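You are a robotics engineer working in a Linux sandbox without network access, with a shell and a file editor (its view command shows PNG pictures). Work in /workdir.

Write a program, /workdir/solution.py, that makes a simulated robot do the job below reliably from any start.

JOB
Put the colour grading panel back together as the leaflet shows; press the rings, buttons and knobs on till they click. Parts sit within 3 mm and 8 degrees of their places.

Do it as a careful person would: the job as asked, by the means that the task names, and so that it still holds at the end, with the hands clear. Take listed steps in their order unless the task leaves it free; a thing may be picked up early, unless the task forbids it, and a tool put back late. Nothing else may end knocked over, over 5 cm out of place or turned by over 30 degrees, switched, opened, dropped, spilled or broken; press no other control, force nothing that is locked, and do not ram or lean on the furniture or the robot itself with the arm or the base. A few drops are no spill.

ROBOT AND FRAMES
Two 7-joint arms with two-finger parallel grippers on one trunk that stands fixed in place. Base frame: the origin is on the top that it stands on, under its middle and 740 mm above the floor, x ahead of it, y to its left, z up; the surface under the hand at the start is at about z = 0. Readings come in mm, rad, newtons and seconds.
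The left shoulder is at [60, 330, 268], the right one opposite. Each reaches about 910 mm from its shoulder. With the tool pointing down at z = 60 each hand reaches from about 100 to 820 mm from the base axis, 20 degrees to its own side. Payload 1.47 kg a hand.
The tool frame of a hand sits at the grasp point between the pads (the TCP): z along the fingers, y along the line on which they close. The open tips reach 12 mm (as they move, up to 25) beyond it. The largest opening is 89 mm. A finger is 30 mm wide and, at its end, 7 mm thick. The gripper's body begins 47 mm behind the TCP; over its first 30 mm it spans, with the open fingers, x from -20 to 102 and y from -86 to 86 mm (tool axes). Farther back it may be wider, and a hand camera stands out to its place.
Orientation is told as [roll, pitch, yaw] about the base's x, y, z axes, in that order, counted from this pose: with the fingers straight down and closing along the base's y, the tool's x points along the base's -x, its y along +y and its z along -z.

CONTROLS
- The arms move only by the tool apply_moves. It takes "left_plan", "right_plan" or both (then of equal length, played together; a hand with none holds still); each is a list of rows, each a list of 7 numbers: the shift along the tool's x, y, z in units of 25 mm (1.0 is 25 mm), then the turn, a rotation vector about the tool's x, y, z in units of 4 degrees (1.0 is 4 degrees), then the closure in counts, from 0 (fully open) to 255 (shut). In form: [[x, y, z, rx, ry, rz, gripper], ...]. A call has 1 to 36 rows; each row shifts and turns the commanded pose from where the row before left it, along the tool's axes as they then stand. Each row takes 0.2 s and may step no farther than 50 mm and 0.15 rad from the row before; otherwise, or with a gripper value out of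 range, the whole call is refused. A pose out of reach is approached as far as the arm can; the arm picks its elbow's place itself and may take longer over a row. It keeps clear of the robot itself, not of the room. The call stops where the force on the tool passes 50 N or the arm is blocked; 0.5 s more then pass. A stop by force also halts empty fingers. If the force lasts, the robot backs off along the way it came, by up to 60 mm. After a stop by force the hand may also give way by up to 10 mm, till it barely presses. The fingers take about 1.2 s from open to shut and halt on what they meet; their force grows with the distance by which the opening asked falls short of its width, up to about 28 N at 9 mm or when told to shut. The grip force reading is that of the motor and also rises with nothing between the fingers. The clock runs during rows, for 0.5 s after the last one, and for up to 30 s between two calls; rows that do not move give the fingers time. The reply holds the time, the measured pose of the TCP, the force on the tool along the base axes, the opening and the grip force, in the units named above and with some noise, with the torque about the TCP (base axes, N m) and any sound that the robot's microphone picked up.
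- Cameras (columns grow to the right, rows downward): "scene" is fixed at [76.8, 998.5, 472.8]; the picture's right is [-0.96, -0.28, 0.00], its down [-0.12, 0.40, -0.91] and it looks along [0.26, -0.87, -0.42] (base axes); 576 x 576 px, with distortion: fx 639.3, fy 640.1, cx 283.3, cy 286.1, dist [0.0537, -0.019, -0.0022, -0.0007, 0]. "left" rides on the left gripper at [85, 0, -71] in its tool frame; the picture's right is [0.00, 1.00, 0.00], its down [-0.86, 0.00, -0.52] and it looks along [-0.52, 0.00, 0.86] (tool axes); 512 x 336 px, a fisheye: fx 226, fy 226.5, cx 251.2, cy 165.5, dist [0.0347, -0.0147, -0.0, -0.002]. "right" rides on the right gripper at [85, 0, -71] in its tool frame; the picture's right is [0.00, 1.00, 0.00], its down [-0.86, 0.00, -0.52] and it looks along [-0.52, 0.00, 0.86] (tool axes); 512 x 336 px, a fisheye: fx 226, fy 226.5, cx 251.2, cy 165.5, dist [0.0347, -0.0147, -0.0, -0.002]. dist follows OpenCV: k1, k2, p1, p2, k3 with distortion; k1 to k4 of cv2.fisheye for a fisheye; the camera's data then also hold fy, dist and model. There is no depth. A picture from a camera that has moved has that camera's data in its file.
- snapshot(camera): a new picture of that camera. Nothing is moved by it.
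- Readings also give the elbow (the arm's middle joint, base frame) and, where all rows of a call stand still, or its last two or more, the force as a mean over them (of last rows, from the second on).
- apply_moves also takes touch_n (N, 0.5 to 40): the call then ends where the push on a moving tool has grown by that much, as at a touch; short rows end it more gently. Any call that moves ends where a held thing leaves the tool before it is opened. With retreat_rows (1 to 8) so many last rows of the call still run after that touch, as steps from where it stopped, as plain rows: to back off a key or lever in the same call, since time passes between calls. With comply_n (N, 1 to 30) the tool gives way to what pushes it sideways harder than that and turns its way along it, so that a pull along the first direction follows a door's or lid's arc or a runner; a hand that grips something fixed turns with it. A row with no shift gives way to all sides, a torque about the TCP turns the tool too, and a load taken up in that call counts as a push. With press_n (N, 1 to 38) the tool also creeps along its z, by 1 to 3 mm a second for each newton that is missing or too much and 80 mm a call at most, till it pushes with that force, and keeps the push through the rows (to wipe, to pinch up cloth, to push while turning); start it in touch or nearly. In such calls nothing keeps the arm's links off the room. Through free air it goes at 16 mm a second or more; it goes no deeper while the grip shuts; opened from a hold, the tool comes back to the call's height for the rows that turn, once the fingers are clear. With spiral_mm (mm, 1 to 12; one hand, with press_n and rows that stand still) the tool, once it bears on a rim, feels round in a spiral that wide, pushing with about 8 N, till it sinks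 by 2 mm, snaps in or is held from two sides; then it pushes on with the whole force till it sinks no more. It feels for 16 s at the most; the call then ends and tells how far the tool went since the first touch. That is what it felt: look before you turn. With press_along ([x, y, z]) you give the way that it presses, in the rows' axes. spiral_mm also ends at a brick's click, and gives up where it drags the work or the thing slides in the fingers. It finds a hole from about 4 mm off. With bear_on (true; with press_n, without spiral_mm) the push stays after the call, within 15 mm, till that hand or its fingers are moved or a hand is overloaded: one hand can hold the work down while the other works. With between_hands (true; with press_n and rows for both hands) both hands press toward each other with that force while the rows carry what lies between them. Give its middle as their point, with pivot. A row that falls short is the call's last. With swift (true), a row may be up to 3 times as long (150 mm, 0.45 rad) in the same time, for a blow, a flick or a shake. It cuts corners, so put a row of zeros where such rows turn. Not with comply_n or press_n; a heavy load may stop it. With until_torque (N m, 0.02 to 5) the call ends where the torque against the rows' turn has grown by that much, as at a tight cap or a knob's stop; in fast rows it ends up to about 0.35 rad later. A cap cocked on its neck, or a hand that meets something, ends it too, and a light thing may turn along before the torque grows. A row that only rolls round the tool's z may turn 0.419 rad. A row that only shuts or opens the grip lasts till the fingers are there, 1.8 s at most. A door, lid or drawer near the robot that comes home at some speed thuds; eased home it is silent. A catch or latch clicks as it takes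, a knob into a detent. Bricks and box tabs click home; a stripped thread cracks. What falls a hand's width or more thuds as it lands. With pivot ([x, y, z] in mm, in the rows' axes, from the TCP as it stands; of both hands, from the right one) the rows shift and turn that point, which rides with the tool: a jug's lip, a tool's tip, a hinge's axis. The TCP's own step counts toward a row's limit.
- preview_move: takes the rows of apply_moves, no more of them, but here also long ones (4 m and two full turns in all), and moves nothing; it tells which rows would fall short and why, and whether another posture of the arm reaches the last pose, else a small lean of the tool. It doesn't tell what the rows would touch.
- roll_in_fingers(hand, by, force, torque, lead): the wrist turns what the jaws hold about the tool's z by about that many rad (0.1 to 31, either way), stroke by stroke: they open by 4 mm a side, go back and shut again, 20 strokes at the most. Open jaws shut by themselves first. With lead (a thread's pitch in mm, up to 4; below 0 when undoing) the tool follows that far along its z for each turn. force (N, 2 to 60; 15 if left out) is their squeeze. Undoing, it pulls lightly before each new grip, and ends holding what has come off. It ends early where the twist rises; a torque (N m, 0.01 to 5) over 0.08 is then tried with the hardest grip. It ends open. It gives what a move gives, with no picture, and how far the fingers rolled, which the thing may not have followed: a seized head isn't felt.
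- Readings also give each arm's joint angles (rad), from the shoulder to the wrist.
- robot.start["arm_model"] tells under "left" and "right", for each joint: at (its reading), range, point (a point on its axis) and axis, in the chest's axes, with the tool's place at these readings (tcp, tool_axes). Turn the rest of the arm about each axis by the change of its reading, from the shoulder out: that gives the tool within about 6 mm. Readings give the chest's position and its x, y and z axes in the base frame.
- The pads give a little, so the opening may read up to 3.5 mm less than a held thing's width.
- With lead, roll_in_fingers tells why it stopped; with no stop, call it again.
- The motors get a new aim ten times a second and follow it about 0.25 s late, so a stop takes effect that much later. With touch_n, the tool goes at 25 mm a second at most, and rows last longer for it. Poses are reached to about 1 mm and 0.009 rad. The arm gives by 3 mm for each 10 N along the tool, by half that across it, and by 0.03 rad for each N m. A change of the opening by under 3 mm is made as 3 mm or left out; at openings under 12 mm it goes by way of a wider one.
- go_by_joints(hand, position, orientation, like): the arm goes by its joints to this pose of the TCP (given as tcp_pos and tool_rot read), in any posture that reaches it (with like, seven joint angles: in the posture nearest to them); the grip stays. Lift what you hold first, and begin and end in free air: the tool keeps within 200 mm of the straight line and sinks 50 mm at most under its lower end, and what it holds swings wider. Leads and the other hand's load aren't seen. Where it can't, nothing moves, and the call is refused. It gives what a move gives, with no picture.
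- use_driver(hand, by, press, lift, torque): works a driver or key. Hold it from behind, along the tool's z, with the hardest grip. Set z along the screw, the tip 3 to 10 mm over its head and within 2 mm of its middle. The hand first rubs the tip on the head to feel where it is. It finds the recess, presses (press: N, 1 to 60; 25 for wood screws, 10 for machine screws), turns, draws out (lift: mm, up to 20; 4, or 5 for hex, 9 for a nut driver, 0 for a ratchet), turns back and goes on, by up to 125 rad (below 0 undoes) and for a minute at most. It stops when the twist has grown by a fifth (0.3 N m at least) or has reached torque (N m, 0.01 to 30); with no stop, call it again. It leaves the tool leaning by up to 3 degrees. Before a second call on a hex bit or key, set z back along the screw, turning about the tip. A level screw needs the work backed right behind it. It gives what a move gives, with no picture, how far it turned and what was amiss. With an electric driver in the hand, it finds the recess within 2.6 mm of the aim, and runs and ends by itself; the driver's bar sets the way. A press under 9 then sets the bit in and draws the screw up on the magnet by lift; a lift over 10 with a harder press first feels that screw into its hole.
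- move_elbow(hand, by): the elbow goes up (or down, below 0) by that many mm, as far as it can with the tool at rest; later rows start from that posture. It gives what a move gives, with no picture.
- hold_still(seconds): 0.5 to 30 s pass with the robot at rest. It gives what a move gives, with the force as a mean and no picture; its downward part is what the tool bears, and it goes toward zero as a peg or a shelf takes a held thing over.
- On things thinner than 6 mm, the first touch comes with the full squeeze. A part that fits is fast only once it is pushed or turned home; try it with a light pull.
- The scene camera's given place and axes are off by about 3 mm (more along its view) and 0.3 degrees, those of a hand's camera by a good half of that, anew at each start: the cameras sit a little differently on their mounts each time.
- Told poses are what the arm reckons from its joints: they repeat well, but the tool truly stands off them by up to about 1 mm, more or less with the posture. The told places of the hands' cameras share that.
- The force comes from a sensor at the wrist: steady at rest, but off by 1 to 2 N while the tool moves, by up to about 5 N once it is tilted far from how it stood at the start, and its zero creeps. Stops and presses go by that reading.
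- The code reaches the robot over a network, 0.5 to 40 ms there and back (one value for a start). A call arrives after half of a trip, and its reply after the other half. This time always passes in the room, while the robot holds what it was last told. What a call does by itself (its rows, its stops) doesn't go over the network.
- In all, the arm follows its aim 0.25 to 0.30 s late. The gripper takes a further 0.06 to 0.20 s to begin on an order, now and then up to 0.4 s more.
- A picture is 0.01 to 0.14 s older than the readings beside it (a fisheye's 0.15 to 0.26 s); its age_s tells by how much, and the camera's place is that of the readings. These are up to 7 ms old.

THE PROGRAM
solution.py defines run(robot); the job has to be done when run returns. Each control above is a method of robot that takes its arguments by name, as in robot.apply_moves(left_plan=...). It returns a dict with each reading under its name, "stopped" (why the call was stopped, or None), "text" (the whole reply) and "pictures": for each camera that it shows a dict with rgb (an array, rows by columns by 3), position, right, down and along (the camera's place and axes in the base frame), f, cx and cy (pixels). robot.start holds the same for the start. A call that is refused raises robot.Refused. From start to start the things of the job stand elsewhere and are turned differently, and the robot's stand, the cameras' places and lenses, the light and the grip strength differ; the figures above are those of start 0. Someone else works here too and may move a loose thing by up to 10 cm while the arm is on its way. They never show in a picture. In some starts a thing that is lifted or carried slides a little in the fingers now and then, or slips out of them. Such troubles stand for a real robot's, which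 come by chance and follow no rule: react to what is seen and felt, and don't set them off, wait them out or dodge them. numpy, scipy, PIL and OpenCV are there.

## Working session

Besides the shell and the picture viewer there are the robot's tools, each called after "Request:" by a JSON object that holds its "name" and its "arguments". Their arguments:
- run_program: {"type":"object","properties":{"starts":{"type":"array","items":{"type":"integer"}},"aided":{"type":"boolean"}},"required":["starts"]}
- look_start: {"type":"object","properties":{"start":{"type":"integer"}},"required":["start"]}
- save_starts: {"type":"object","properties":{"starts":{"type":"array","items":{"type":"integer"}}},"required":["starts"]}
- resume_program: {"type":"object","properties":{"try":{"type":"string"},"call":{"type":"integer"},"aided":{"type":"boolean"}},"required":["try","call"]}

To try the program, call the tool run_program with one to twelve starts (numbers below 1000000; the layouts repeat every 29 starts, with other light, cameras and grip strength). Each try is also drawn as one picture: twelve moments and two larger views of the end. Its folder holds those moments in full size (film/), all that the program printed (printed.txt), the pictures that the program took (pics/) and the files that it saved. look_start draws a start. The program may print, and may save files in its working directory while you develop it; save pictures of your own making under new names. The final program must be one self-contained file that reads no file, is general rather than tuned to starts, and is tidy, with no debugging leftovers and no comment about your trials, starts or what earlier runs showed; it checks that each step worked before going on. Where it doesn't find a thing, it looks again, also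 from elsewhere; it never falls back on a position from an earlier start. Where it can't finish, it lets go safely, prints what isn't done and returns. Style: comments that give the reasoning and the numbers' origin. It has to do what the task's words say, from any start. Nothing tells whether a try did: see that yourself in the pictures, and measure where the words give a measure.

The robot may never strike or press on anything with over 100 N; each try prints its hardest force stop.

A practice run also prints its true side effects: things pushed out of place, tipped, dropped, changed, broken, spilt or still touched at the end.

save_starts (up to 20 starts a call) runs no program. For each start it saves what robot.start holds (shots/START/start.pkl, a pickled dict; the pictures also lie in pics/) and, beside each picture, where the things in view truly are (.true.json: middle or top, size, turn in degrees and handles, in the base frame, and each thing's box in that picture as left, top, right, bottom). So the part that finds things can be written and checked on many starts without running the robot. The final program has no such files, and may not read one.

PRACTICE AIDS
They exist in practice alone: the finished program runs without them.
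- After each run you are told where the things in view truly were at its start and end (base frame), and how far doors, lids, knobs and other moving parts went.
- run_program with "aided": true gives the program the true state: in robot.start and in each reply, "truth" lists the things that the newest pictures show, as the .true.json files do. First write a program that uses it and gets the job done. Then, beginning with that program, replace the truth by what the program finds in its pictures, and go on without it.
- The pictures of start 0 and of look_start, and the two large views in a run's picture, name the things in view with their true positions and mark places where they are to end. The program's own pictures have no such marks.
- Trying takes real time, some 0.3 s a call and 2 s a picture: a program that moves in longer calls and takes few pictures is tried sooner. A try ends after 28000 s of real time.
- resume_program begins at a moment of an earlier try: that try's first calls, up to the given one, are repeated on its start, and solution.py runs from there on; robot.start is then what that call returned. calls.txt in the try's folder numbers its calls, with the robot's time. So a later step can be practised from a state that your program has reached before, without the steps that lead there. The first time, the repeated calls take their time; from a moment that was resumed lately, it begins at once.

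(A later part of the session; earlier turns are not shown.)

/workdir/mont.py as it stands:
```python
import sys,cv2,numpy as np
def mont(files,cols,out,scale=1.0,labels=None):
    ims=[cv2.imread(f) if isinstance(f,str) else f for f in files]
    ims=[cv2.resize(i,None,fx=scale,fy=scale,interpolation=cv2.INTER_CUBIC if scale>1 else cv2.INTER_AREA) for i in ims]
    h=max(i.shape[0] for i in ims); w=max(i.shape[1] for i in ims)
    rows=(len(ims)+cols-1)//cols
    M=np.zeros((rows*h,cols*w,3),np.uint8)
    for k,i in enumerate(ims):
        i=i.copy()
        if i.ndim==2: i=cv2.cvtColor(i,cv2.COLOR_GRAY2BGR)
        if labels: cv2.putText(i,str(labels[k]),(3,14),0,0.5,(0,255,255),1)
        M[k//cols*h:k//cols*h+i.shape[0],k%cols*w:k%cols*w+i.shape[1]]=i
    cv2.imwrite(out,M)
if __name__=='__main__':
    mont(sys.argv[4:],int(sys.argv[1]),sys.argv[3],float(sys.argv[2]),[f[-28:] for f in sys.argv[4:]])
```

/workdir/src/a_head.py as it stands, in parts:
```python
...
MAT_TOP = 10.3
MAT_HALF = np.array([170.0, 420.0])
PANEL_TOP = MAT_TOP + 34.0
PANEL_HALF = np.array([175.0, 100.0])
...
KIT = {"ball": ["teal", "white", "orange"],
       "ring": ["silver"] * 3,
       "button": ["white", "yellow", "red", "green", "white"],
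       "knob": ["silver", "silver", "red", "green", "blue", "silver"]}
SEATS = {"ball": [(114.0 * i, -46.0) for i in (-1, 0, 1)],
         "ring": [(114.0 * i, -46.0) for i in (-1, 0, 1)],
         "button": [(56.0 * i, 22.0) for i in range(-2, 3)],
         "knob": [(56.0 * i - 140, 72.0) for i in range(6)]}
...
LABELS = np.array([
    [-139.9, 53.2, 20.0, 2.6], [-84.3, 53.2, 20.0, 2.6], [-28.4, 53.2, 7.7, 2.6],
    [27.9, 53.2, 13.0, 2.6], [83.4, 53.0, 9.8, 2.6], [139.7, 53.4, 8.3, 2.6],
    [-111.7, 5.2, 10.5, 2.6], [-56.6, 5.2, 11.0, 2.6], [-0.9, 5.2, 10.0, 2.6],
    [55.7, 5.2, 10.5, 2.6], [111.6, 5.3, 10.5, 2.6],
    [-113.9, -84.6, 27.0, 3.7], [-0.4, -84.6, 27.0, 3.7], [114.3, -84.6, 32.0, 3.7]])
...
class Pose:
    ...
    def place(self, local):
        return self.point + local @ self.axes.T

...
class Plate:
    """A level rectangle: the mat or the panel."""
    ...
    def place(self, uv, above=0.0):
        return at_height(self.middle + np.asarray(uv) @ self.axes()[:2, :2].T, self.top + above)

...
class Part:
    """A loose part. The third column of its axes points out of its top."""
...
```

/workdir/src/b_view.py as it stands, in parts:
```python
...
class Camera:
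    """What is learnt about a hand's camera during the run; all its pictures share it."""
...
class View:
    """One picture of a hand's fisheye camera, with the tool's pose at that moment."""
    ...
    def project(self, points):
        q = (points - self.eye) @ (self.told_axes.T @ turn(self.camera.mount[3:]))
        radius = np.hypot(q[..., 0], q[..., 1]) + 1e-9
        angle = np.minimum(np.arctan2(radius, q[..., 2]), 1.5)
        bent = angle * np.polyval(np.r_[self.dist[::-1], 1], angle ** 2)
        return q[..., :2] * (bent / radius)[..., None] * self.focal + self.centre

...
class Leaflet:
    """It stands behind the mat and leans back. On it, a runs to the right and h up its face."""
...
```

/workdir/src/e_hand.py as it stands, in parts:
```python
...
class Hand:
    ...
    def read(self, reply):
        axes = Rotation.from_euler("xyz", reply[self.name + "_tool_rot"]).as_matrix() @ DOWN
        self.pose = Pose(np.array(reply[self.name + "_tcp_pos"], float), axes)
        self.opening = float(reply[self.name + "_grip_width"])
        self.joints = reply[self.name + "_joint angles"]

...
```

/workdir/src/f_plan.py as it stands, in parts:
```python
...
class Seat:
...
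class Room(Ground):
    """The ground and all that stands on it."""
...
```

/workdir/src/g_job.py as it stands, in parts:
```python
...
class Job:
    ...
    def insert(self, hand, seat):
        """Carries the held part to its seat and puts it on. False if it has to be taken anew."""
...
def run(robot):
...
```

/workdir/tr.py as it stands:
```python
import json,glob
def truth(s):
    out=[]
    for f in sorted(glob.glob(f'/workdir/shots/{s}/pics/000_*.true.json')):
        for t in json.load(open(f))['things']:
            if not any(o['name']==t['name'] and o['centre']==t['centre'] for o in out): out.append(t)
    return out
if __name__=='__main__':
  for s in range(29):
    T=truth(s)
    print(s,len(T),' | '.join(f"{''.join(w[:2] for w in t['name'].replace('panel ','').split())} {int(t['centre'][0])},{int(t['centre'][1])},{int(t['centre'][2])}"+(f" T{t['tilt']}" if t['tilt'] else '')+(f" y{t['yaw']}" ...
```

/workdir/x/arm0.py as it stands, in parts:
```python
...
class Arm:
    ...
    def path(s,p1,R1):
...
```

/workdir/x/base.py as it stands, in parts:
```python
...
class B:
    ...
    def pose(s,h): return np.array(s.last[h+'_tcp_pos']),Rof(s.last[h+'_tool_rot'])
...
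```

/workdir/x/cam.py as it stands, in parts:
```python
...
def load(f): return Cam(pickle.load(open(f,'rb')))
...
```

```bash
cd /workdir && cut -c1-260 runs/010_start1/printed.txt | grep -v " go " | head -130
```

```text
[  65.6 #38] loose: <silver ring [449.8 350.8  16.8] T0 sh0.47 ld229 pr1.37> <silver ring [269.3 334.5  16.8] T0 sh0.48 ld311 pr1.36> <blue knob [ 516.4 -239.7   18.8] T0 sh0.44 ld10 pr1.30> <red knob [ 488.  -329.5   18.8] T0 sh0.44 ld9 pr1.29> <silver knob [
[  65.6 #38] mat [361.2  -0.5] panel [340.    0.7] 270.3 leaf [545.   6.] stands [[274.0, 245.0, 32.0], [444.0, 245.0, 32.0], [359.0, 334.0, 25.0]] ['t', 'w', 'o', 's', 's', 's', 'w', 'y', 'r', 'g', 'w', 's', 's', 'r', 'g', 'b', 's']
[  77.4 #41] examine left <teal ball [190.3 162.2  32.3] T0 sh0.31 ld60 pr0.78> -> <teal ball [190.3 162.3  26. ] T0 sh0.44 ld94 pr0.78> (0.1s)
[  84.0 #48]   call left {'touch_n': 4.5} [188.7, 160.1, 51.8] F [0.4, -0.6, 0.1] w 56.8 None
[  86.9 #50] pick left <teal ball [190.3 162.3  26. ] T0 sh0.44 ld94 pr0.78> <seat teal ball -114> -> <grasp <[188.9 159.8  51.2] y61 l10> w44.0 o57.0 dTrue> (0.4s)
[  90.0 #53] sight True [339.28   0.88] 270.1 d [-0.77  0.22] labels 5
[  90.0 #53] fit_held <teal ball [ 0.3  0.  19.7] T170 sh0.00 ld0 pr0.00> -> <teal ball [ 0.9  0.3 19.7] T169 sh0.00 ld0 pr0.00> (0.1s)
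[  92.3 #55]   call left {'touch_n': 4.5} [292.8, 115.5, 75.9] F [0.4, -0.5, -0.8] w 44.0 None
[  94.5 #57] insert left <seat teal ball -114> -> True (0.2s)
[  94.5 #58] sits <seat teal ball -114> -> True (0.0s)
[  96.8 #61] examine left <white ball [444.1 245.2  32.3] T0 sh0.48 ld109 pr1.20> -> <white ball [444.3 244.7  32.3] T0 sh0.55 ld113 pr1.20> (0.1s)
[ 101.5 #65]   call left {'touch_n': 4.5} [443.5, 244.6, 50.5] F [0.4, -0.5, -0.1] w 56.8 None
[ 104.4 #67] pick left <white ball [444.3 244.7  32.3] T0 sh0.55 ld113 pr1.20> <seat white ball 0> -> <grasp <[444.3 244.7  51.4] y137 l0> w44.0 o57.0 dTrue> (0.2s)
[ 107.0 #70] sight True [339.93   1.36] 270.26 d [0.64 0.47] labels 6
[ 107.0 #70] fit_held <white ball [ 0.3  0.  18.4] T180 sh0.00 ld0 pr0.00> -> <white ball [ 0.3  0.  15.6] T180 sh0.00 ld0 pr0.00> (0.1s)
[ 109.4 #72]   call left {'touch_n': 4.5} [293.9, 1.2, 73.1] F [-0.2, 0.2, 1.9] w 43.6 None
[ 111.5 #74] insert left <seat white ball 0> -> True (0.2s)
[ 111.5 #75] sits <seat white ball 0> -> True (0.0s)
[ 115.9 #78] examine left <orange ball [274.  245.   32.3] T0 sh0.49 ld121 pr1.24> -> <orange ball [274.4 244.1  32.3] T0 sh0.58 ld119 pr1.24> (0.2s)
[ 120.7 #82]   call left {'touch_n': 4.5} [274.1, 244.0, 51.8] F [0.4, -0.2, -0.1] w 56.4 None
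[ 123.6 #84] pick left <orange ball [274.4 244.1  32.3] T0 sh0.58 ld119 pr1.24> <seat orange ball 114> -> <grasp <[274.4 244.1  51.4] y-138 l0> w44.0 o57.0 dTrue> (0.3s)
[ 126.8 #87] sight True [340.01   1.42] 270.23 d [0.08 0.06] labels 5
[ 126.8 #87] fit_held <orange ball [ 0.2  0.  19.4] T180 sh0.00 ld0 pr0.00> -> <orange ball [-0.3 -0.2 20.3] T180 sh0.00 ld0 pr0.00> (0.1s)
[ 129.2 #89]   call left {'touch_n': 4.5} [294.7, -112.4, 76.2] F [0.2, -0.1, -0.5] w 44.0 None
[ 131.1 #91] insert left <seat orange ball 114> -> True (0.2s)
[ 131.1 #92] sits <seat orange ball 114> -> True (0.0s)
[ 134.0 #95] examine left <silver ring [449.8 350.8  16.8] T0 sh0.47 ld229 pr1.37> -> <silver ring [449.2 349.6  16.8] T0 sh0.50 ld211 pr1.37> (0.1s)
[ 138.9 #99]   call left {'touch_n': 4.5} [448.9, 349.7, 35.5] F [0.5, -0.5, 0.1] w 70.4 None
[ 141.8 #101] pick left <silver ring [449.2 349.6  16.8] T0 sh0.50 ld211 pr1.37> <seat silver ring -114> -> <grasp <[449.2 349.6  35.7] y-138 l0> w58.0 o71.0 dTrue> (0.4s)
[ 144.8 #104] sight True [339.63   0.68] 270.21 d [-0.38 -0.74] labels 5
[ 144.8 #104] fit_held <silver ring [ 0.2  0.  18.8] T180 sh0.00 ld0 pr0.00> -> <silver ring [ 1.9  0.1 18.4] T180 sh0.00 ld0 pr0.00> (0.2s)
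[ 148.2 #106]   call left {'touch_n': 5} [291.7, 115.8, 71.0] F [0.7, -0.8, -0.1] w 58.0 stopped in row 8 (left hand): the force on the tool changed by as much as was asked; the commanded pose now li
[ 157.3 #111]   call left {'touch_n': 23, 'retreat_rows': 1} [293.1, 114.7, 90.2] F [0.3, -0.3, -0.3] w 41.6 None heard: snap
[ 158.3 #112] press_home left <seat silver ring -114> [293.5 115.1  52.6] -> True (0.0s)
[ 158.3 #112] insert left <seat silver ring -114> -> True (0.3s)
[ 162.1 #115] examine left <silver ring [269.3 334.5  16.8] T0 sh0.48 ld311 pr1.36> -> <silver ring [270.  333.8  16.8] T0 sh0.53 ld222 pr1.36> (0.2s)
[ 167.3 #119]   call left {'touch_n': 4.5} [269.9, 334.0, 36.2] F [0.1, -0.5, -0.1] w 71.2 None
[ 170.2 #121] pick left <silver ring [270.  333.8  16.8] T0 sh0.53 ld222 pr1.36> <seat silver ring 0> -> <grasp <[270.  333.8  35.7] y-93 l0> w58.0 o71.0 dTrue> (0.4s)
[ 173.7 #124] sight True [339.73   1.14] 270.28 d [0.1  0.46] labels 9
[ 173.7 #124] fit_held <silver ring [-0.1  0.  19.2] T180 sh0.00 ld0 pr0.00> -> <silver ring [ 1.1 -0.  19.7] T180 sh0.00 ld0 pr0.00> (0.3s)
[ 177.1 #126]   call left {'touch_n': 5} [293.6, 0.7, 71.8] F [-0.2, -0.9, 0.3] w 58.4 stopped in row 8 (left hand): the force on the tool changed by as much as was asked; the commanded pose now li
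[ 186.5 #131]   call left {'touch_n': 23, 'retreat_rows': 1} [293.8, 0.4, 90.0] F [0.3, -0.4, -0.1] w 40.8 None heard: snap
[ 187.4 #132] press_home left <seat silver ring 0> [293.5   0.6  52.6] -> True (0.0s)
[ 187.4 #132] insert left <seat silver ring 0> -> True (0.4s)
[ 189.7 #135] examine left <silver ring [360.1 244.8  16.8] T0 sh0.45 ld241 pr1.25> -> <silver ring [359.  244.5  16.8] T0 sh0.50 ld206 pr1.25> (0.2s)
[ 194.7 #139]   call left {'touch_n': 4.5} [358.9, 244.6, 35.9] F [0.5, -0.4, -0.2] w 70.8 None
[ 197.6 #141] pick left <silver ring [359.  244.5  16.8] T0 sh0.50 ld206 pr1.25> <seat silver ring 114> -> <grasp <[359.  244.5  35.7] y-143 l0> w58.0 o71.0 dTrue> (0.4s)
[ 200.9 #144] sight True [339.88   1.12] 270.32 d [ 0.16 -0.02] labels 4
[ 200.9 #144] fit_held <silver ring [ 0.1  0.  19.1] T180 sh0.00 ld0 pr0.00> -> <silver ring [ 1.   0.2 19.7] T179 sh0.00 ld0 pr0.00> (0.2s)
[ 203.8 #146]   call left {'touch_n': 5} [294.8, -112.7, 74.8] F [0.3, -0.5, 0.5] w 58.4 stopped in row 6 (left hand): the force on the tool changed by as much as was asked; the commanded pose now li
[ 214.6 #147]   call left {'press_n': 12, 'spiral_mm': 3.5} [293.8, -114.3, 70.5] F [-0.4, 0.2, 0.8] w 58.0 stopped in row 2 (left hand): it sank and bears again, or is held from two sides; the commanded pose is now th the left tool went since the first touch:
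[ 223.0 #152]   call left {'touch_n': 23, 'retreat_rows': 1} [294.2, -115.1, 81.9] F [0.5, 0.4, 4.7] w 40.4 None heard: snap
[ 224.0 #153] press_home left <seat silver ring 114> [ 293.7 -114.1   51.4] -> True (0.0s)
[ 224.0 #153] insert left <seat silver ring 114> -> True (0.4s)
[ 231.6 #157] examine right <white button [ 314.  -218.7   16.3] T0 sh0.32 ld8 pr0.99> -> <white button [ 313.6 -218.5   16.3] T0 sh0.49 ld21 pr0.99> (0.2s)
[ 237.2 #161]   call right {'touch_n': 4.5} [314.1, -218.0, 38.4] F [0.2, 0.2, -0.2] w 32.0 None
[ 239.4 #163] pick right <white button [ 313.6 -218.5   16.3] T0 sh0.49 ld21 pr0.99> <seat white button 112> -> <grasp <[ 313.6 -218.5   39. ] y111 l0> w19.0 o32.0 dTrue> (0.4s)
[ 242.2 #166] sight True [339.97   0.37] 269.84 d [ 0.09 -0.75] labels 6
[ 242.2 #166] fit_held <white button [ 0.3  0.  22.2] T180 sh0.00 ld0 pr0.00> -> <white button [-0.9  0.1 24.1] T177 sh0.00 ld0 pr0.00> (0.1s)
[ 245.2 #168]   call right {'touch_n': 5} [362.5, -111.8, 79.3] F [0.1, 0.5, 0.0] w 18.8 stopped in row 6 (right hand): the force on the tool changed by as much as was asked; the commanded pose now l
[ 250.1 #169]   call right {'press_n': 19, 'spiral_mm': 3.5} [360.2, -111.6, 73.1] F [0.9, 0.7, 0.6] w 18.8 stopped in row 2 (right hand): it sank and bears again, or is held from two sides; the commanded pose is now t the right tool went since the first touch
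[ 252.3 #171] insert right <seat white button 112> -> True (0.2s)
[ 258.9 #177] examine right <green button [ 191.2 -303.8   16.3] T0 sh0.22 ld4 pr0.84> -> <green button [ 191.8 -303.4   16.3] T0 sh0.32 ld16 pr0.84> (0.8s)
green button: the right hand finds no way there
[ 261.2 #180] recover left <seat green button 56> -> None (0.0s)
[ 264.3 #182] recover right <seat green button 56> -> None (0.0s)
[ 268.7 #188] examine right <green button [ 181.8 -296.     6. ] T0 sh0.33 ld4 pr0.84> -> <green button [ 191.1 -303.8   16.3] T0 sh0.33 ld17 pr0.84> (0.9s)
green button: the right hand finds no way there
[ 272.2 #191] recover left <seat green button 56> -> None (0.0s)
[ 275.4 #193] recover right <seat green button 56> -> None (0.0s)
[ 281.1 #199] examine right <green button [ 181.7 -295.9    6. ] T0 sh0.35 ld4 pr0.84> -> <green button [ 191.1 -303.1   16.3] T0 sh0.35 ld14 pr0.84> (0.7s)
green button: the right hand finds no way there
[ 283.8 #202] recover left <seat green button 56> -> None (0.0s)
[ 286.6 #204] recover right <seat green button 56> -> None (0.0s)
[ 290.9 #210] examine right <green button [ 182.4 -296.3    6. ] T0 sh0.35 ld4 pr0.84> -> <green button [ 191.2 -303.2   16.3] T0 sh0.31 ld16 pr0.84> (0.7s)
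green button: the right hand finds no way there
[ 294.6 #213] recover left <seat green button 56> -> None (0.0s)
[ 297.7 #215] recover right <seat green button 56> -> None (0.0s)
[ 302.1 #221] examine right <green button [ 181.9 -296.3    6. ] T0 sh0.35 ld4 pr0.84> -> <green button [ 191.1 -303.2   16.3] T0 sh0.30 ld10 pr0.84> (0.9s)
green button: the right hand finds no way there
[ 305.9 #224] recover left <seat green button 56> -> None (0.0s)
[ 309.0 #226] recover right <seat green button 56> -> None (0.0s)
[ 313.3 #232] examine right <green button [ 182.1 -296.2    6. ] T0 sh0.34 ld4 pr0.84> -> <green button [ 191.3 -303.1   16.3] T0 sh0.32 ld16 pr0.84> (0.7s)
green button: the right hand finds no way there
[ 316.9 #235] recover left <seat green button 56> -> None (0.0s)
[ 319.7 #237] recover right <seat green button 56> -> None (0.0s)
[ 324.0 #243] examine right <green button [ 181.8 -296.2    6. ] T0 sh0.34 ld4 pr0.84> -> <green button [ 191.  -303.2   16.3] T0 sh0.31 ld16 pr0.84> (0.7s)
green button: the right hand finds no way there
[ 327.6 #246] recover left <seat green button 56> -> None (0.0s)
[ 330.6 #248] recover right <seat green button 56> -> None (0.0s)
[ 340.6 #254] examine right <green button [ 182.  -296.3    6. ] T0 sh0.35 ld4 pr0.84> -> <green button [ 191.2 -303.    16.3] T0 sh0.26 ld7 pr0.84> (0.8s)
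green button: the right hand finds no way there
[ 347.1 #257] recover left <seat green button 56> -> None (0.0s)
[ 350.3 #259] recover right <seat green button 56> -> None (0.0s)
[ 360.3 #265] examine right <green button [ 181.9 -295.8    6. ] T0 sh0.35 ld4 pr0.84> -> <green button [ 190.9 -303.4   16.3] T0 sh0.24 ld4 pr0.84> (0.8s)
green button: the right hand finds no way there
[ 366.7 #268] recover left <seat green button 56> -> None (0.0s)
[ 369.9 #270] recover right <seat green button 56> -> None (0.0s)
[ 379.9 #276] examine right <green button [ 182.4 -296.1    6. ] T0 sh0.34 ld5 pr0.84> -> <green button [ 191.1 -303.1   16.3] T0 sh0.30 ld15 pr0.84> (0.9s)
green button: the right hand finds no way there
[ 386.4 #279] recover left <seat green button 56> -> None (0.0s)
[ 389.6 #281] recover right <seat green button 56> -> None (0.0s)
[ 395.4 #287] examine right <green button [ 181.8 -296.2    6. ] T0 sh0.36 ld3 pr0.84> -> <green button [ 191.3 -302.9   16.3] T0 sh0.34 ld13 pr0.84> (0.9s)
green button: the right hand finds no way there
[ 398.1 #290] recover left <seat green button 56> -> None (0.0s)
[ 401.3 #292] recover right <seat green button 56> -> None (0.0s)
[ 405.6 #298] examine right <green button [ 181.8 -296.     6. ] T0 sh0.34 ld4 pr0.84> -> <green button [ 191.3 -302.7   16.3] T0 sh0.30 ld10 pr0.84> (0.8s)
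green button: the right hand finds no way there
[ 409.3 #301] recover left <seat green button 56> -> None (0.0s)
[ 412.4 #303] recover right <seat green button 56> -> None (0.0s)
[ 416.8 #309] examine right <green button [ 182.1 -296.2    6. ] T0 sh0.36 ld3 pr0.84> -> <green button [ 191.  -303.5   16.3] T0 sh0.29 ld8 pr0.84> (0.7s)
green button: the right hand finds no way there
[ 420.4 #312] recover left <seat green button 56> -> None (0.0s)
[ 423.2 #314] recover right <seat green button 56> -> None (0.0s)
[ 428.2 #320] examine right <green button [ 181.6 -296.     6. ] T0 sh0.34 ld4 pr0.84> -> <green button [ 190.6 -303.2   16.3] T0 sh0.28 ld16 pr0.84> (0.9s)
green button: the right hand finds no way there
[ 431.1 #323] recover left <seat green button 56> -> None (0.0s)
[ 434.2 #325] recover right <seat green button 56> -> None (0.0s)
[ 436.9 #328] examine right <red button [ 207.1 -343.7   16.3] T0 sh0.27 ld12 pr1.01> -> <red button [ 207.6 -343.3   16.3] T0 sh0.49 ld12 pr1.01> (0.3s)
[ 444.5 #332]   call right {'touch_n': 4.5} [211.7, -342.8, 40.4] F [-0.4, 0.5, -0.6] w 31.6 None
[ 446.7 #334] pick right <red button [ 207.6 -343.3   16.3] T0 sh0.49 ld12 pr1.01> <seat red button 0> -> <grasp <[ 211.3 -343.    41.2] y-175 l20> w19.0 o32.0 dFalse> (0.6s)
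[ 451.5 #337]   call right {'touch_n': 3.5} [333.7, -255.2, 40.7] F [-0.4, 0.6, -0.6] w 18.8 None
[ 453.4 #339] set_down right <seat red button 0> -> None (0.2s)
[ 455.9 #342] examine right <red button [ 330.2 -257.2   16.3] T0 sh0.00 ld0 pr1.50> -> <red button [ 330.  -257.1   16.3] T0 sh0.50 ld16 pr1.50> (0.3s)
[ 461.3 #346]   call right {'touch_n': 4.5} [330.1, -257.1, 38.5] F [-0.4, 0.3, -0.3] w 32.0 None
[ 463.7 #348] pick right <red button [ 330.  -257.1   16.3] T0 sh0.50 ld16 pr1.50> <seat red button 0> -> <grasp <[ 330.  -257.1   39. ] y-151 l0> w19.0 o32.0 dTrue> (0.4s)
[ 466.5 #351] sight True [339.69   0.78] 269.68 d [-0.29  0.4 ] labels 3
[ 466.5 #351] fit_held <red button [-0.3  0.  22.3] T180 sh0.00 ld0 pr0.00> -> <red button [-2.7  0.1 24.5] T179 sh0.00 ld0 pr0.00> (0.1s)
[ 469.7 #353]   call right {'touch_n': 5} [361.3, 2.8, 79.1] F [0.0, 0.5, 0.0] w 18.8 stopped in row 7 (right hand): the force on the tool changed by as much as was asked; the commanded pose now l
[ 474.1 #354]   call right {'press_n': 19, 'spiral_mm': 3.5} [361.6, 0.5, 72.9] F [0.0, 0.8, 0.3] w 18.8 stopped in row 2 (right hand): it sank and bears again, or is held from two sides; the commanded pose is now t the right tool went since the first touch: [
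```

View /workdir/runs/010_start1/film.png

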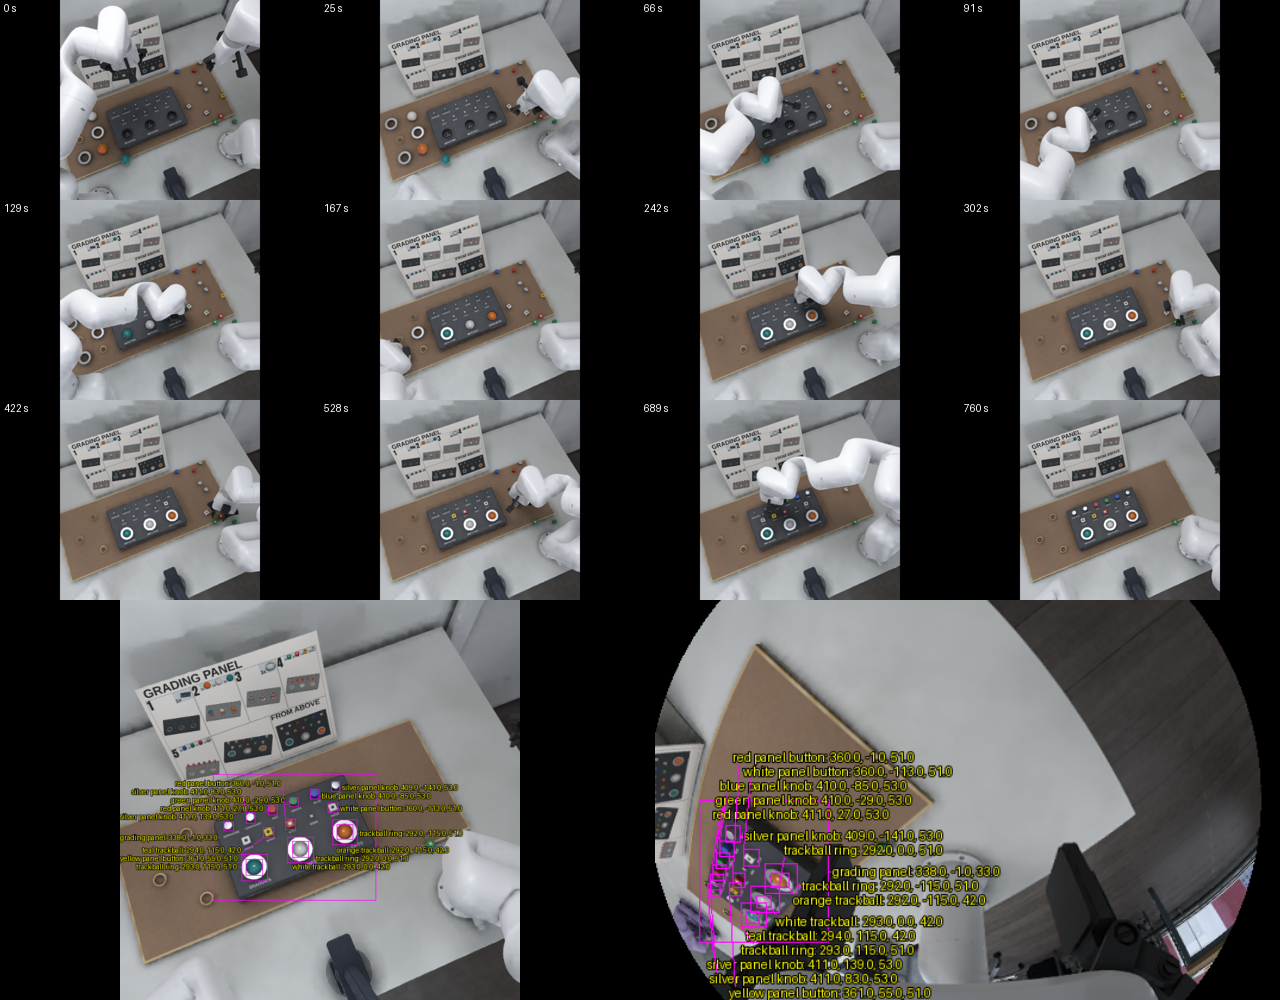

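```bash
cd /workdir && cat > lg.sh <<'E'
#!/bin/bash
# lg.sh run_dir from to : compact log
awk -v a=${2:-0} -v b=${3:-99999} '{ if (match($0,/^\[ *[0-9.]+/)) t=substr($0,2,RLENGTH-1)+0; if (t>=a && t<=b) print }' runs/$1/printed.txt | grep -v "] go " | grep -v "'touch_n': 4.5.*None$" | sed -e 's/stopped in row [0-9]* ([a-z]* hand): //; s/; the commanded pose.*went since the first touch:/ went/; s/the force on the tool changed by as much as was asked.*heard/TOUCH heard/; s/the force on the tool changed by as much.*/TOUCH/; s/it sank and bears again, or is held from two sides/SANK/; s/ sh0.00 ld0 pr0.00//g; s/([0-9.]*s)$//; s/  */ /g' | cut -c1-${W:-230}
E
chmod +x lg.sh; ./lg.sh 010_start5 215 800
```

```text
[ 217.1 #157] pick left <silver ring [360. 245.1 16.8] T0 sh0.51 ld207 pr1.23> <seat silver ring 114> -> <grasp <[360. 245.1 35.7] y-161 l0> w58.0 o71.0 dTrue> 
[ 219.9 #160] sight True [338.75 40.19] 345.47 d [ 0.1 -0.37] labels 4
[ 219.9 #160] fit_held <silver ring [ 0.5 0. 19.6] T180> -> <silver ring [-0.5 0.1 19.6] T179> 
[ 223.6 #162] call left {'touch_n': 5} [438.7, -33.1, 72.2] F [1.8, -1.8, 0.7] w 58.3 TOUCH
[ 232.6 #167] call left {'touch_n': 23, 'retreat_rows': 1} [439.5, -33.5, 82.3] F [-0.3, 0.5, 5.2] w 41.5 None
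[ 240.5 #171] call left {'touch_n': 32, 'retreat_rows': 1} [439.7, -32.6, 81.3] F [-0.9, 1.4, 5.3] w 40.8 None heard: snap
[ 241.4 #172] press_home left <seat silver ring 114> [439.3 -32.9 52.6] -> True 
[ 241.4 #172] insert left <seat silver ring 114> -> True 
[ 249.0 #176] examine right <red button [ 237.6 -256.7 16.3] T0 sh0.34 ld15 pr1.07> -> <red button [ 237.9 -256.9 16.3] T0 sh0.53 ld16 pr1.07> 
[ 258.3 #182] pick right <red button [ 237.9 -256.9 16.3] T0 sh0.53 ld16 pr1.07> <seat red button 0> -> <grasp <[ 237.3 -257.1 41.5] y-166 l10> w19.0 o32.0 dFalse> 
[ 263.6 #185] call right {'touch_n': 3.5} [246.5, -107.1, 42.1] F [-0.6, -0.5, 3.1] w 18.8 None
[ 265.7 #187] set_down right <seat red button 0> -> None 
[ 267.8 #190] examine right <red button [ 246.8 -106.7 16.3] T0 sh0.00 ld0 pr1.50> -> <red button [ 246.5 -107. 16.3] T0 sh0.52 ld16 pr1.50> 
[ 276.3 #196] pick right <red button [ 246.5 -107. 16.3] T0 sh0.52 ld16 pr1.50> <seat red button 0> -> <grasp <[ 246.5 -107. 39. ] y-30 l0> w19.0 o32.0 dTrue> 
[ 279.8 #199] sight True [338.87 41.19] 345.42 d [0.12 1. ] labels 10
[ 279.8 #199] fit_held <red button [-0.5 0. 22.9] T180> -> <red button [-0.4 -0.2 22.8] T178> 
[ 282.7 #201] call right {'touch_n': 5} [344.9, 63.4, 79.3] F [-0.1, -0.2, 0.5] w 18.8 TOUCH
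[ 285.5 #202] call right {'press_n': 19, 'spiral_mm': 3.5} [344.7, 62.6, 73.7] F [0.6, 0.6, 1.2] w 19.2 SANK went [-0.2, -0.8, -5.6] heard: snap
[ 287.6 #204] insert right <seat red button 0> -> True 
[ 293.1 #207] examine right <yellow button [ 117.4 -450.3 6. ] T0 sh0.24 ld5 pr0.92> -> <yellow button [ 116.8 -451.4 6. ] T0 sh0.48 ld31 pr0.92> 
[ 303.3 #213] pick right <yellow button [ 116.8 -451.4 6. ] T0 sh0.48 ld31 pr0.92> <seat yellow button -56> -> <grasp <[ 117.2 -455.1 30.9] y97 l20> w19.0 o32.0 dFalse> 
[ 310.9 #216] call right {'touch_n': 3.5} [228.8, -125.4, 40.0] F [-0.2, -0.1, 0.4] w 18.8 None
[ 313.1 #218] set_down right <seat yellow button -56> -> None 
[ 316.9 #221] examine right <yellow button [ 225.6 -127.4 16.3] T0 sh0.00 ld0 pr1.50> -> <yellow button [ 225.3 -127.1 16.3] T0 sh0.59 ld39 pr1.50> 
[ 324.3 #227] pick right <yellow button [ 225.3 -127.1 16.3] T0 sh0.59 ld39 pr1.50> <seat yellow button -56> -> <grasp <[ 225.3 -127.1 39. ] y-61 l0> w19.0 o32.0 dTrue> 
[ 326.8 #230] sight True [338.49 40.57] 345.28 d [-0.38 -0.62] labels 3
[ 326.8 #230] fit_held <yellow button [ 0.3 0. 23. ] T180> -> <yellow button [-1. -0.2 24.5] T177> 
[ 329.9 #232] call right {'touch_n': 5} [289.8, 76.9, 79.7] F [0.5, 0.0, 0.9] w 18.8 TOUCH
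[ 333.6 #233] call right {'press_n': 19, 'spiral_mm': 3.5} [289.9, 75.8, 73.8] F [0.8, 1.3, 1.0] w 19.2 SANK went [0.4, -1.0, -5.8] heard: snap
[ 335.6 #235] insert right <seat yellow button -56> -> True 
[ 340.4 #238] examine right <green button [ 274.8 -467.4 6. ] T0 sh0.27 ld7 pr1.00> -> <green button [ 274.4 -467.3 6. ] T0 sh0.36 ld7 pr1.00> 
[ 348.8 #244] pick right <green button [ 274.4 -467.3 6. ] T0 sh0.36 ld7 pr1.00> <seat green button 56> -> <grasp <[ 274.4 -467.3 28.7] y-150 l0> w19.0 o32.0 dTrue> 
[ 352.9 #247] sight True [338.79 40.72] 345.42 d [0.3 0.15] labels 6
[ 352.9 #247] fit_held <green button [-0.2 0. 22.7] T180> -> <green button [-0.2 -0.1 21.6] T165> 
[ 352.9 #247] insert right <seat green button 56> -> False 
[ 358.2 #250] call right {'touch_n': 3.5} [333.7, -123.3, 42.0] F [-0.1, -0.3, 0.9] w 18.8 TOUCH
[ 360.3 #252] set_down right <seat green button 56> -> None 
[ 363.4 #258] examine right <green button [ 330.8 -128.3 16.3] T1 sh0.00 ld0 pr1.50> -> <green button [ 329.6 -130. 16.3] T0 sh0.36 ld18 pr1.50> 
[ 371.0 #264] pick right <green button [ 329.6 -130. 16.3] T0 sh0.36 ld18 pr1.50> <seat green button 56> -> <grasp <[ 329.6 -130. 39. ] y-119 l0> w19.0 o32.0 dTrue> 
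[ 373.2 #267] sight True [338.59 40.98] 345.41 d [-0.2 0.26] labels 6
[ 373.2 #267] fit_held <green button [-0. 0. 22.9] T180> -> <green button [-1.9 -0.1 24.9] T177> 
[ 376.4 #269] call right {'touch_n': 5} [398.7, 49.4, 79.7] F [-0.1, -0.1, 0.6] w 18.8 TOUCH
[ 381.9 #270] call right {'press_n': 19, 'spiral_mm': 3.5} [399.1, 48.6, 73.5] F [0.8, 0.0, 0.8] w 18.8 SANK went [0.2, -1.0, -5.9] heard: snap
[ 384.0 #272] insert right <seat green button 56> -> True 
[ 387.7 #275] examine right <white button [ 258. -392.3 16.3] T0 sh0.28 ld8 pr0.97> -> <white button [ 257.7 -392.9 16.3] T0 sh0.49 ld23 pr0.97> 
[ 395.9 #281] pick right <white button [ 257.7 -392.9 16.3] T0 sh0.49 ld23 pr0.97> <seat white button -112> -> <grasp <[ 257.7 -392.9 39. ] y-148 l0> w19.0 o32.0 dTrue> 
[ 400.3 #284] sight True [338.64 40.49] 345.32 d [ 0.05 -0.49] labels 3
[ 400.3 #284] fit_held <white button [-0.5 0. 22.2] T180> -> <white button [-1.3 -0.2 23.4] T178> 
[ 403.3 #286] call right {'touch_n': 5} [236.8, 91.1, 78.6] F [0.1, -0.1, 0.6] w 19.2 TOUCH
[ 406.0 #287] call right {'press_n': 19, 'spiral_mm': 3.5} [235.9, 90.2, 72.5] F [0.5, 1.9, 0.8] w 18.8 SANK went [-0.7, -1.1, -5.9] heard: snap
[ 408.1 #289] insert right <seat white button -112> -> True 
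[ 414.2 #292] examine right <white button [ 223.9 -328.5 16.3] T0 sh0.25 ld6 pr0.89> -> <white button [ 224. -329.3 16.3] T0 sh0.49 ld20 pr0.89> 
[ 423.8 #298] pick right <white button [ 224. -329.3 16.3] T0 sh0.49 ld20 pr0.89> <seat white button 112> -> <grasp <[ 223.4 -329.3 41.5] y176 l10> w19.0 o32.0 dFalse> 
[ 429.0 #301] call right {'touch_n': 3.5} [308.8, -193.2, 41.8] F [0.4, 0.0, 0.9] w 19.2 TOUCH
[ 431.2 #303] set_down right <seat white button 112> -> None 
[ 434.0 #306] examine right <white button [ 309.5 -192.8 16.3] T0 sh0.00 ld0 pr1.50> -> <white button [ 309.3 -192.7 16.3] T0 sh0.51 ld23 pr1.50> 
[ 441.8 #312] pick right <white button [ 309.3 -192.7 16.3] T0 sh0.51 ld23 pr1.50> <seat white button 112> -> <grasp <[ 309.3 -192.7 39. ] y-61 l0> w19.0 o32.0 dTrue> 
[ 444.6 #315] sight True [338.83 40.9 ] 345.51 d [0.19 0.41] labels 4
[ 444.6 #315] fit_held <white button [ 0.2 0. 23. ] T180> -> <white button [-0. -0.3 23.6] T179> 
[ 447.4 #317] call right {'touch_n': 5} [452.9, 34.6, 79.8] F [0.4, -0.2, 0.1] w 18.8 TOUCH
[ 450.3 #318] call right {'press_n': 19, 'spiral_mm': 3.5} [452.8, 33.7, 74.3] F [1.0, 0.6, 0.7] w 18.8 SANK went [0.1, -1.0, -5.7] heard: snap
[ 452.4 #320] insert right <seat white button 112> -> True 
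[ 455.7 #323] examine right <silver knob [ 474.1 -322.5 18.8] T0 sh0.40 ld8 pr1.29> -> <silver knob [ 473.3 -322.7 18.8] T0 sh0.47 ld8 pr1.29> 
[ 463.1 #329] pick right <silver knob [ 473.3 -322.7 18.8] T0 sh0.47 ld8 pr1.29> <seat silver knob 140> -> <grasp <[ 473.3 -322.7 41. ] y-165 l0> w20.0 o33.0 dTrue> 
[ 467.4 #332] sight True [338.77 40.64] 345.44 d [-0.06 -0.26] labels 2
[ 467.4 #332] fit_held <silver knob [-0.2 0. 21.7] T180> -> <silver knob [-0.7 0.1 23.1] T176> 
[ 471.3 #334] call right {'touch_n': 5} [492.0, 75.3, 76.4] F [0.0, 0.2, 0.8] w 19.6 TOUCH
[ 474.9 #335] call right {'touch_n': 22, 'retreat_rows': 1} [492.6, 75.7, 73.8] F [-0.5, -0.6, 6.5] w 19.6 None
[ 482.1 #336] call right {'press_n': 19, 'spiral_mm': 3.5} [491.8, 73.5, 71.1] F [1.2, 0.8, 0.5] w 19.6 SANK went [-0.7, -2.2, -2.5] heard: snap
[ 484.4 #338] insert right <seat silver knob 140> -> True 
[ 487.7 #341] examine right <blue knob [ 501.7 -246.5 18.8] T0 sh0.47 ld10 pr1.32> -> <blue knob [ 501.5 -246.4 18.8] T0 sh0.49 ld9 pr1.32> 
[ 495.0 #347] pick right <blue knob [ 501.5 -246.4 18.8] T0 sh0.49 ld9 pr1.32> <seat blue knob 84> -> <grasp <[ 501.5 -246.4 41. ] y-90 l0> w20.0 o33.0 dTrue> 
[ 498.2 #350] sight True [337.63 39.91] 345.08 d [-1.14 -0.74] labels 2
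[ 498.2 #350] fit_held <blue knob [-0.8 0. 22.6] T180> -> <blue knob [-1.7 -0.2 24.4] T178> 
[ 502.4 #352] call right {'touch_n': 5} [436.8, 89.3, 77.5] F [-0.1, 0.2, 0.7] w 19.9 TOUCH
[ 506.4 #353] call right {'touch_n': 22, 'retreat_rows': 1} [436.6, 88.2, 77.8] F [2.7, 1.9, -9.3] w 19.9 None heard: snap
[ 509.0 #355] insert right <seat blue knob 84> -> True 
[ 512.4 #358] examine right <green knob [ 276.7 -347.6 18.8] T0 sh0.47 ld10 pr1.31> -> <green knob [ 277.1 -349.4 18.8] T0 sh0.48 ld8 pr1.31> 
[ 519.7 #364] pick right <green knob [ 277.1 -349.4 18.8] T0 sh0.48 ld8 pr1.31> <seat green knob 28> -> <grasp <[ 277.1 -349.4 41. ] y-95 l0> w20.0 o33.0 dTrue> 
[ 523.4 #367] sight True [337.53 39.62] 344.95 d [-0.09 -0.29] labels 2
[ 523.4 #367] fit_held <green knob [ 0.1 0. 22.9] T180> -> <green knob [-0.6 -0.2 24.9] T180> 
[ 527.5 #369] call right {'touch_n': 5} [383.5, 101.8, 77.8] F [0.4, 0.3, 0.1] w 19.9 TOUCH
[ 531.2 #370] call right {'touch_n': 22, 'retreat_rows': 1} [381.8, 100.8, 77.9] F [1.5, 2.0, -12.1] w 19.9 None heard: snap
[ 534.1 #372] insert right <seat green knob 28> -> True 
[ 537.4 #375] examine right <red knob [ 348.4 -292.5 18.8] T0 sh0.43 ld12 pr1.26> -> <red knob [ 348.4 -293. 18.8] T0 sh0.49 ld10 pr1.26> 
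[ 544.8 #381] pick right <red knob [ 348.4 -293. 18.8] T0 sh0.49 ld10 pr1.26> <seat red knob -28> -> <grasp <[ 348.4 -293. 41. ] y-100 l0> w20.0 o33.0 dTrue> 
[ 548.2 #384] sight True [336.74 38.28] 345.48 d [-0.79 -1.33] labels 2
[ 548.2 #384] fit_held <red knob [ 0. 0. 22.9] T180> -> <red knob [-1. 0. 24.5] T177> 
[ 552.7 #386] call right {'touch_n': 5} [327.7, 115.7, 77.5] F [0.0, 0.1, 1.0] w 19.9 TOUCH
[ 556.6 #387] call right {'touch_n': 22, 'retreat_rows': 1} [325.3, 113.6, 77.3] F [0.3, 3.0, -11.5] w 19.9 None heard: snap
[ 559.1 #389] insert right <seat red knob -28> -> True 
[ 562.7 #392] examine right <silver knob [ 341.6 -334.5 18.8] T0 sh0.36 ld11 pr1.25> -> <silver knob [ 341.8 -335.3 18.8] T0 sh0.46 ld10 pr1.25> 
[ 569.9 #398] pick right <silver knob [ 341.8 -335.3 18.8] T0 sh0.46 ld10 pr1.25> <seat silver knob -84> -> <grasp <[ 341.8 -335.3 41. ] y-115 l0> w20.0 o33.0 dTrue> 
[ 573.5 #401] sight False [336.74 38.28] 345.48 d [0. 0.] labels 0
silver knob: the panel isn't where it was
[ 582.0 #409] recover left <seat silver knob -84> -> None 
[ 590.6 #414] call right {'touch_n': 3.5} [349.3, 232.2, 39.6] F [0.0, 0.4, 0.2] w 88.3 None
[ 592.3 #416] set_down right <seat silver knob -84> -> None 
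[ 594.1 #418] recover right <seat silver knob -84> -> None 
[ 601.9 #422] examine left <silver knob [349.6 232.2 18.8] T0 sh0.00 ld0 pr1.50> -> None 
[ 606.9 #426] examine right <silver knob [ 438. -385.9 18.8] T0 sh0.37 ld7 pr1.20> -> <silver knob [ 438.6 -386.1 18.8] T0 sh0.47 ld9 pr1.20> 
[ 614.3 #432] pick right <silver knob [ 438.6 -386.1 18.8] T0 sh0.47 ld9 pr1.20> <seat silver knob -84> -> <grasp <[ 438.6 -386.1 41. ] y151 l0> w20.0 o33.0 dTrue> 
[ 618.4 #435] sight False [335.62 37.73] 346.2 d [0. 0.] labels 0
silver knob: the panel isn't where it was
[ 626.8 #443] recover left <seat silver knob -84> -> None 
[ 635.5 #448] call right {'touch_n': 3.5} [350.7, 232.1, 40.3] F [0.3, 0.3, 0.0] w 88.3 None
[ 637.2 #450] set_down right <seat silver knob -84> -> None 
[ 639.0 #452] recover right <seat silver knob -84> -> None 
[ 646.9 #456] examine left <silver knob [350.7 232. 18.8] T0 sh0.00 ld0 pr1.50> -> None 
[ 649.4 #459] examine left <silver knob [396.5 596. 10. ] T90 sh-0.06 ld0 pr0.26> -> None 
[ 651.8 #462] loose: <silver knob [283.3 142.2 54.3] T90 sh0.30 ld5 pr0.80> <silver knob [271.7 125.9 52.8] T0 sh0.09 ld5 pr0.62> <silver knob [226.3 137.5 57.9] T130 sh-0.04 ld0 pr0.30> <white ball [358. 132.6 66.3] T0 sh-0.11 ld
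[ 660.9 #468] examine left <silver knob [283.3 142.2 54.3] T90 sh0.30 ld5 pr0.80> -> <silver knob [283.3 142.3 54.3] T90 sh0.23 ld1 pr0.80> 
[ 673.2 #474] pick left <silver knob [283.3 142.3 54.3] T90 sh0.23 ld1 pr0.80> <seat silver knob -84> -> <grasp <[286.2 146.4 76.5] y55 l0> w20.0 o33.0 dFalse> 
[ 680.5 #477] call left {'touch_n': 3.5} [360.0, 272.5, 37.7] F [-0.3, -0.3, 0.2] w 19.9 None
[ 682.7 #479] set_down left <seat silver knob -84> -> None 
[ 691.0 #485] examine left <silver knob [370.7 253.9 18.8] T28 sh0.00 ld0 pr1.50> -> <silver knob [366.6 261.5 18.8] T180 sh0.32 ld2 pr1.50> 
[ 699.8 #491] pick left <silver knob [366.6 261.5 18.8] T180 sh0.32 ld2 pr1.50> <seat silver knob -84> -> <grasp <[371.4 269.9 44.7] y-120 l10> w20.0 o33.0 dFalse> 
[ 707.2 #494] call left {'touch_n': 3.5} [455.9, 308.8, 39.0] F [0.2, -0.2, 0.8] w 19.6 TOUCH
[ 709.4 #496] set_down left <seat silver knob -84> -> None 
[ 718.4 #502] examine left <silver knob [475. 319.8 18.8] T108 sh0.00 ld0 pr1.50> -> <silver knob [472.5 316.1 20.3] T90 sh0.33 ld3 pr1.50> 
[ 729.2 #508] pick left <silver knob [472.5 316.1 20.3] T90 sh0.33 ld3 pr1.50> <seat silver knob -84> -> <grasp <[476.9 318.5 42.5] y-151 l0> w20.0 o33.0 dFalse> 
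[ 734.8 #511] call left {'touch_n': 3.5} [460.8, 311.3, 38.0] F [0.2, 0.0, 0.0] w 19.9 None
[ 736.9 #513] set_down left <seat silver knob -84> -> None 
[ 741.0 #516] examine left <silver knob [475.2 319.8 18.8] T28 sh0.00 ld0 pr1.50> -> <silver knob [470.1 315.1 18.8] T0 sh0.46 ld9 pr1.50> 
[ 748.7 #522] pick left <silver knob [470.1 315.1 18.8] T0 sh0.46 ld9 pr1.50> <seat silver knob -84> -> <grasp <[470.1 315.1 41. ] y-90 l0> w20.0 o33.0 dTrue> 
[ 751.8 #525] sight False [335.53 38.02] 346.17 d [0. 0.] labels 0
silver knob: the panel isn't where it was
[ 769.1 #538] call left {'touch_n': 3.5} [349.4, 253.9, 40.8] F [-0.2, 0.1, -0.1] w 88.3 None
[ 770.9 #540] set_down left <seat silver knob -84> -> None 
[ 772.6 #542] recover left <seat silver knob -84> -> None 
[ 772.6 #542] recover right <seat silver knob -84> -> None 
[ 775.0 #545] examine left <silver knob [349.2 253.9 18.8] T0 sh0.00 ld0 pr1.50> -> None 
[ 781.6 #554] examine left <silver knob [271.7 125.9 52.8] T0 sh0.09 ld5 pr0.62> -> <silver knob [269.6 129.1 58. ] T22 sh-0.04 ld8 pr0.62> 
[ 793.8 #563] pick left <silver knob [269.6 129.1 58. ] T22 sh-0.04 ld8 pr0.62> <seat silver knob -84> -> <grasp <[272.6 127.5 75. ] y39 l0> w20.0 o33.0 dTrue> 
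[ 796.0 #566] sight True [335.97 36.85] 346.03 d [ 0.78 -0.18] labels 8
[ 796.0 #566] fit_held <silver knob [-0.5 0. 21. ] T180> -> None 
[ 799.2 #568] call left {'touch_n': 5} [271.7, 126.8, 81.0] F [-0.1, 0.5, -0.4] w 19.9 TOUCH
```

```bash
cd /workdir && ls runs/010_start5 runs/010_start5/pics | head -20; sed -n '165,172p' runs/010_start5/calls.txt | cut -c1-300; python3 - <<'E'
import json,glob
f=sorted(glob.glob('shots/5/pics/000_*.true.json'))[0]
print(json.dumps(json.load(open(f)))[:900])
E
```

```text
runs/010_start5:
calls.txt
film
film.png
log.pkl
pics
printed.txt
solution.py

runs/010_start5/pics:
000_left.json
000_left.png
000_right.json
000_right.png
000_scene.json
000_scene.png
004_left.json
004_left.png
006_left.json
006_left.png
165 227.3 s apply_moves
166 228.3 s apply_moves
167 232.6 s apply_moves
168 233.6 s apply_moves
169 235.1 s apply_moves
170 236.1 s apply_moves
171 240.5 s apply_moves
172 241.4 s apply_moves
{"time_s": 0.0, "things": [{"name": "grading panel", "centre": [339.0, 40.0, 33.0], "size": [350.0, 200.0, 45.0], "yaw": -15.0, "tilt": 0, "foot_top_z": [10.0, 55.0], "box": [203, -84, 408, 133]}, {"name": "teal trackball", "centre": [360.0, 335.0, 33.0], "size": [44.0, 44.0, 44.0], "yaw": -90.0, "tilt": 0, "foot_top_z": [11.0, 55.0], "box": [413, 39, 441, 69]}, {"name": "white trackball", "centre": [445.0, 245.0, 33.0], "size": [44.0, 44.0, 44.0], "yaw": -90.0, "tilt": 0, "foot_top_z": [11.0, 55.0], "box": [374, 74, 399, 101]}, {"name": "orange trackball", "centre": [275.0, 245.0, 33.0], "size": [44.0, 44.0, 44.0], "yaw": -90.0, "tilt": 0, "foot_top_z": [11.0, 55.0], "box": [379, -15, 413, 19]}, {"name": "trackball ring", "centre": [270.0, 335.0, 17.0], "size": [58.0, 58.0, 13.0], "yaw": -90.0, "tilt": 0, "foot_top_z": [10.0, 23.0], "box":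 [405, -10, 445, 34]}, {"name": "trackball ring"
```

```bash
cd /workdir && cat > x/run.py <<'E'
import sys,glob,pickle,os,time
sys.path.insert(0,'/workdir')
from mont import mont
from tr import truth
for f in sorted(glob.glob('/workdir/src/[a-z]_*.py')): exec(compile(open(f).read(),f,'exec'))
def loadrun(name):
    log=pickle.load(open(f'/workdir/runs/{name}/log.pkl','rb')); cams={'left':Camera(),'right':Camera()}; V=[]; room=None
    for d in log:
        if 'room' in d:
            m,p,l=d['room']; room=Room(Plate(*m,MAT_HALF,MAT_TOP),Plate(*p,PANEL_HALF,PANEL_TOP),Leaflet(*l),[Seat(k,c,uv) for k in KIT for c,uv in zip(KIT[k],SEATS[k])])
            for h in cams: cams[h].mount[:],cams[h].gains[:]=d['cams'][h]
        elif 'rgb' in d:
            v=View(d,d['tcp'],d['R'],d['width'],cams[d['hand']]); v.hand=d['hand']; v.call=d['call']; v.held=d['held'] and Part(*d['held']); v.d=d; V.append(v)
    return V,room
def at(V,call): return min(V,key=lambda v:abs(v.call-call))
def bgr(v): return np.ascontiguousarray(v.rgb[...,::-1].astype(np.uint8))
E
python3 - <<'E'
exec(open('/workdir/x/run.py').read())
V,room=loadrun('010_start5')
ims=[];L=[]
for c in (199,332,384,401):
    v=at(V,c); im=cv2.resize(bgr(v),None,fx=1.5,fy=1.5,interpolation=cv2.INTER_CUBIC)
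    for p in v.project(room.panel.place(LABELS[:,:2])): cv2.circle(im,tuple(int(x) for x in (p+.5)*1.5),2,(0,0,255),-1)
    ims.append(im); L.append(v.call)
mont(ims,2,'v/a.png',1,L)
E
```

```text
(no output)
```

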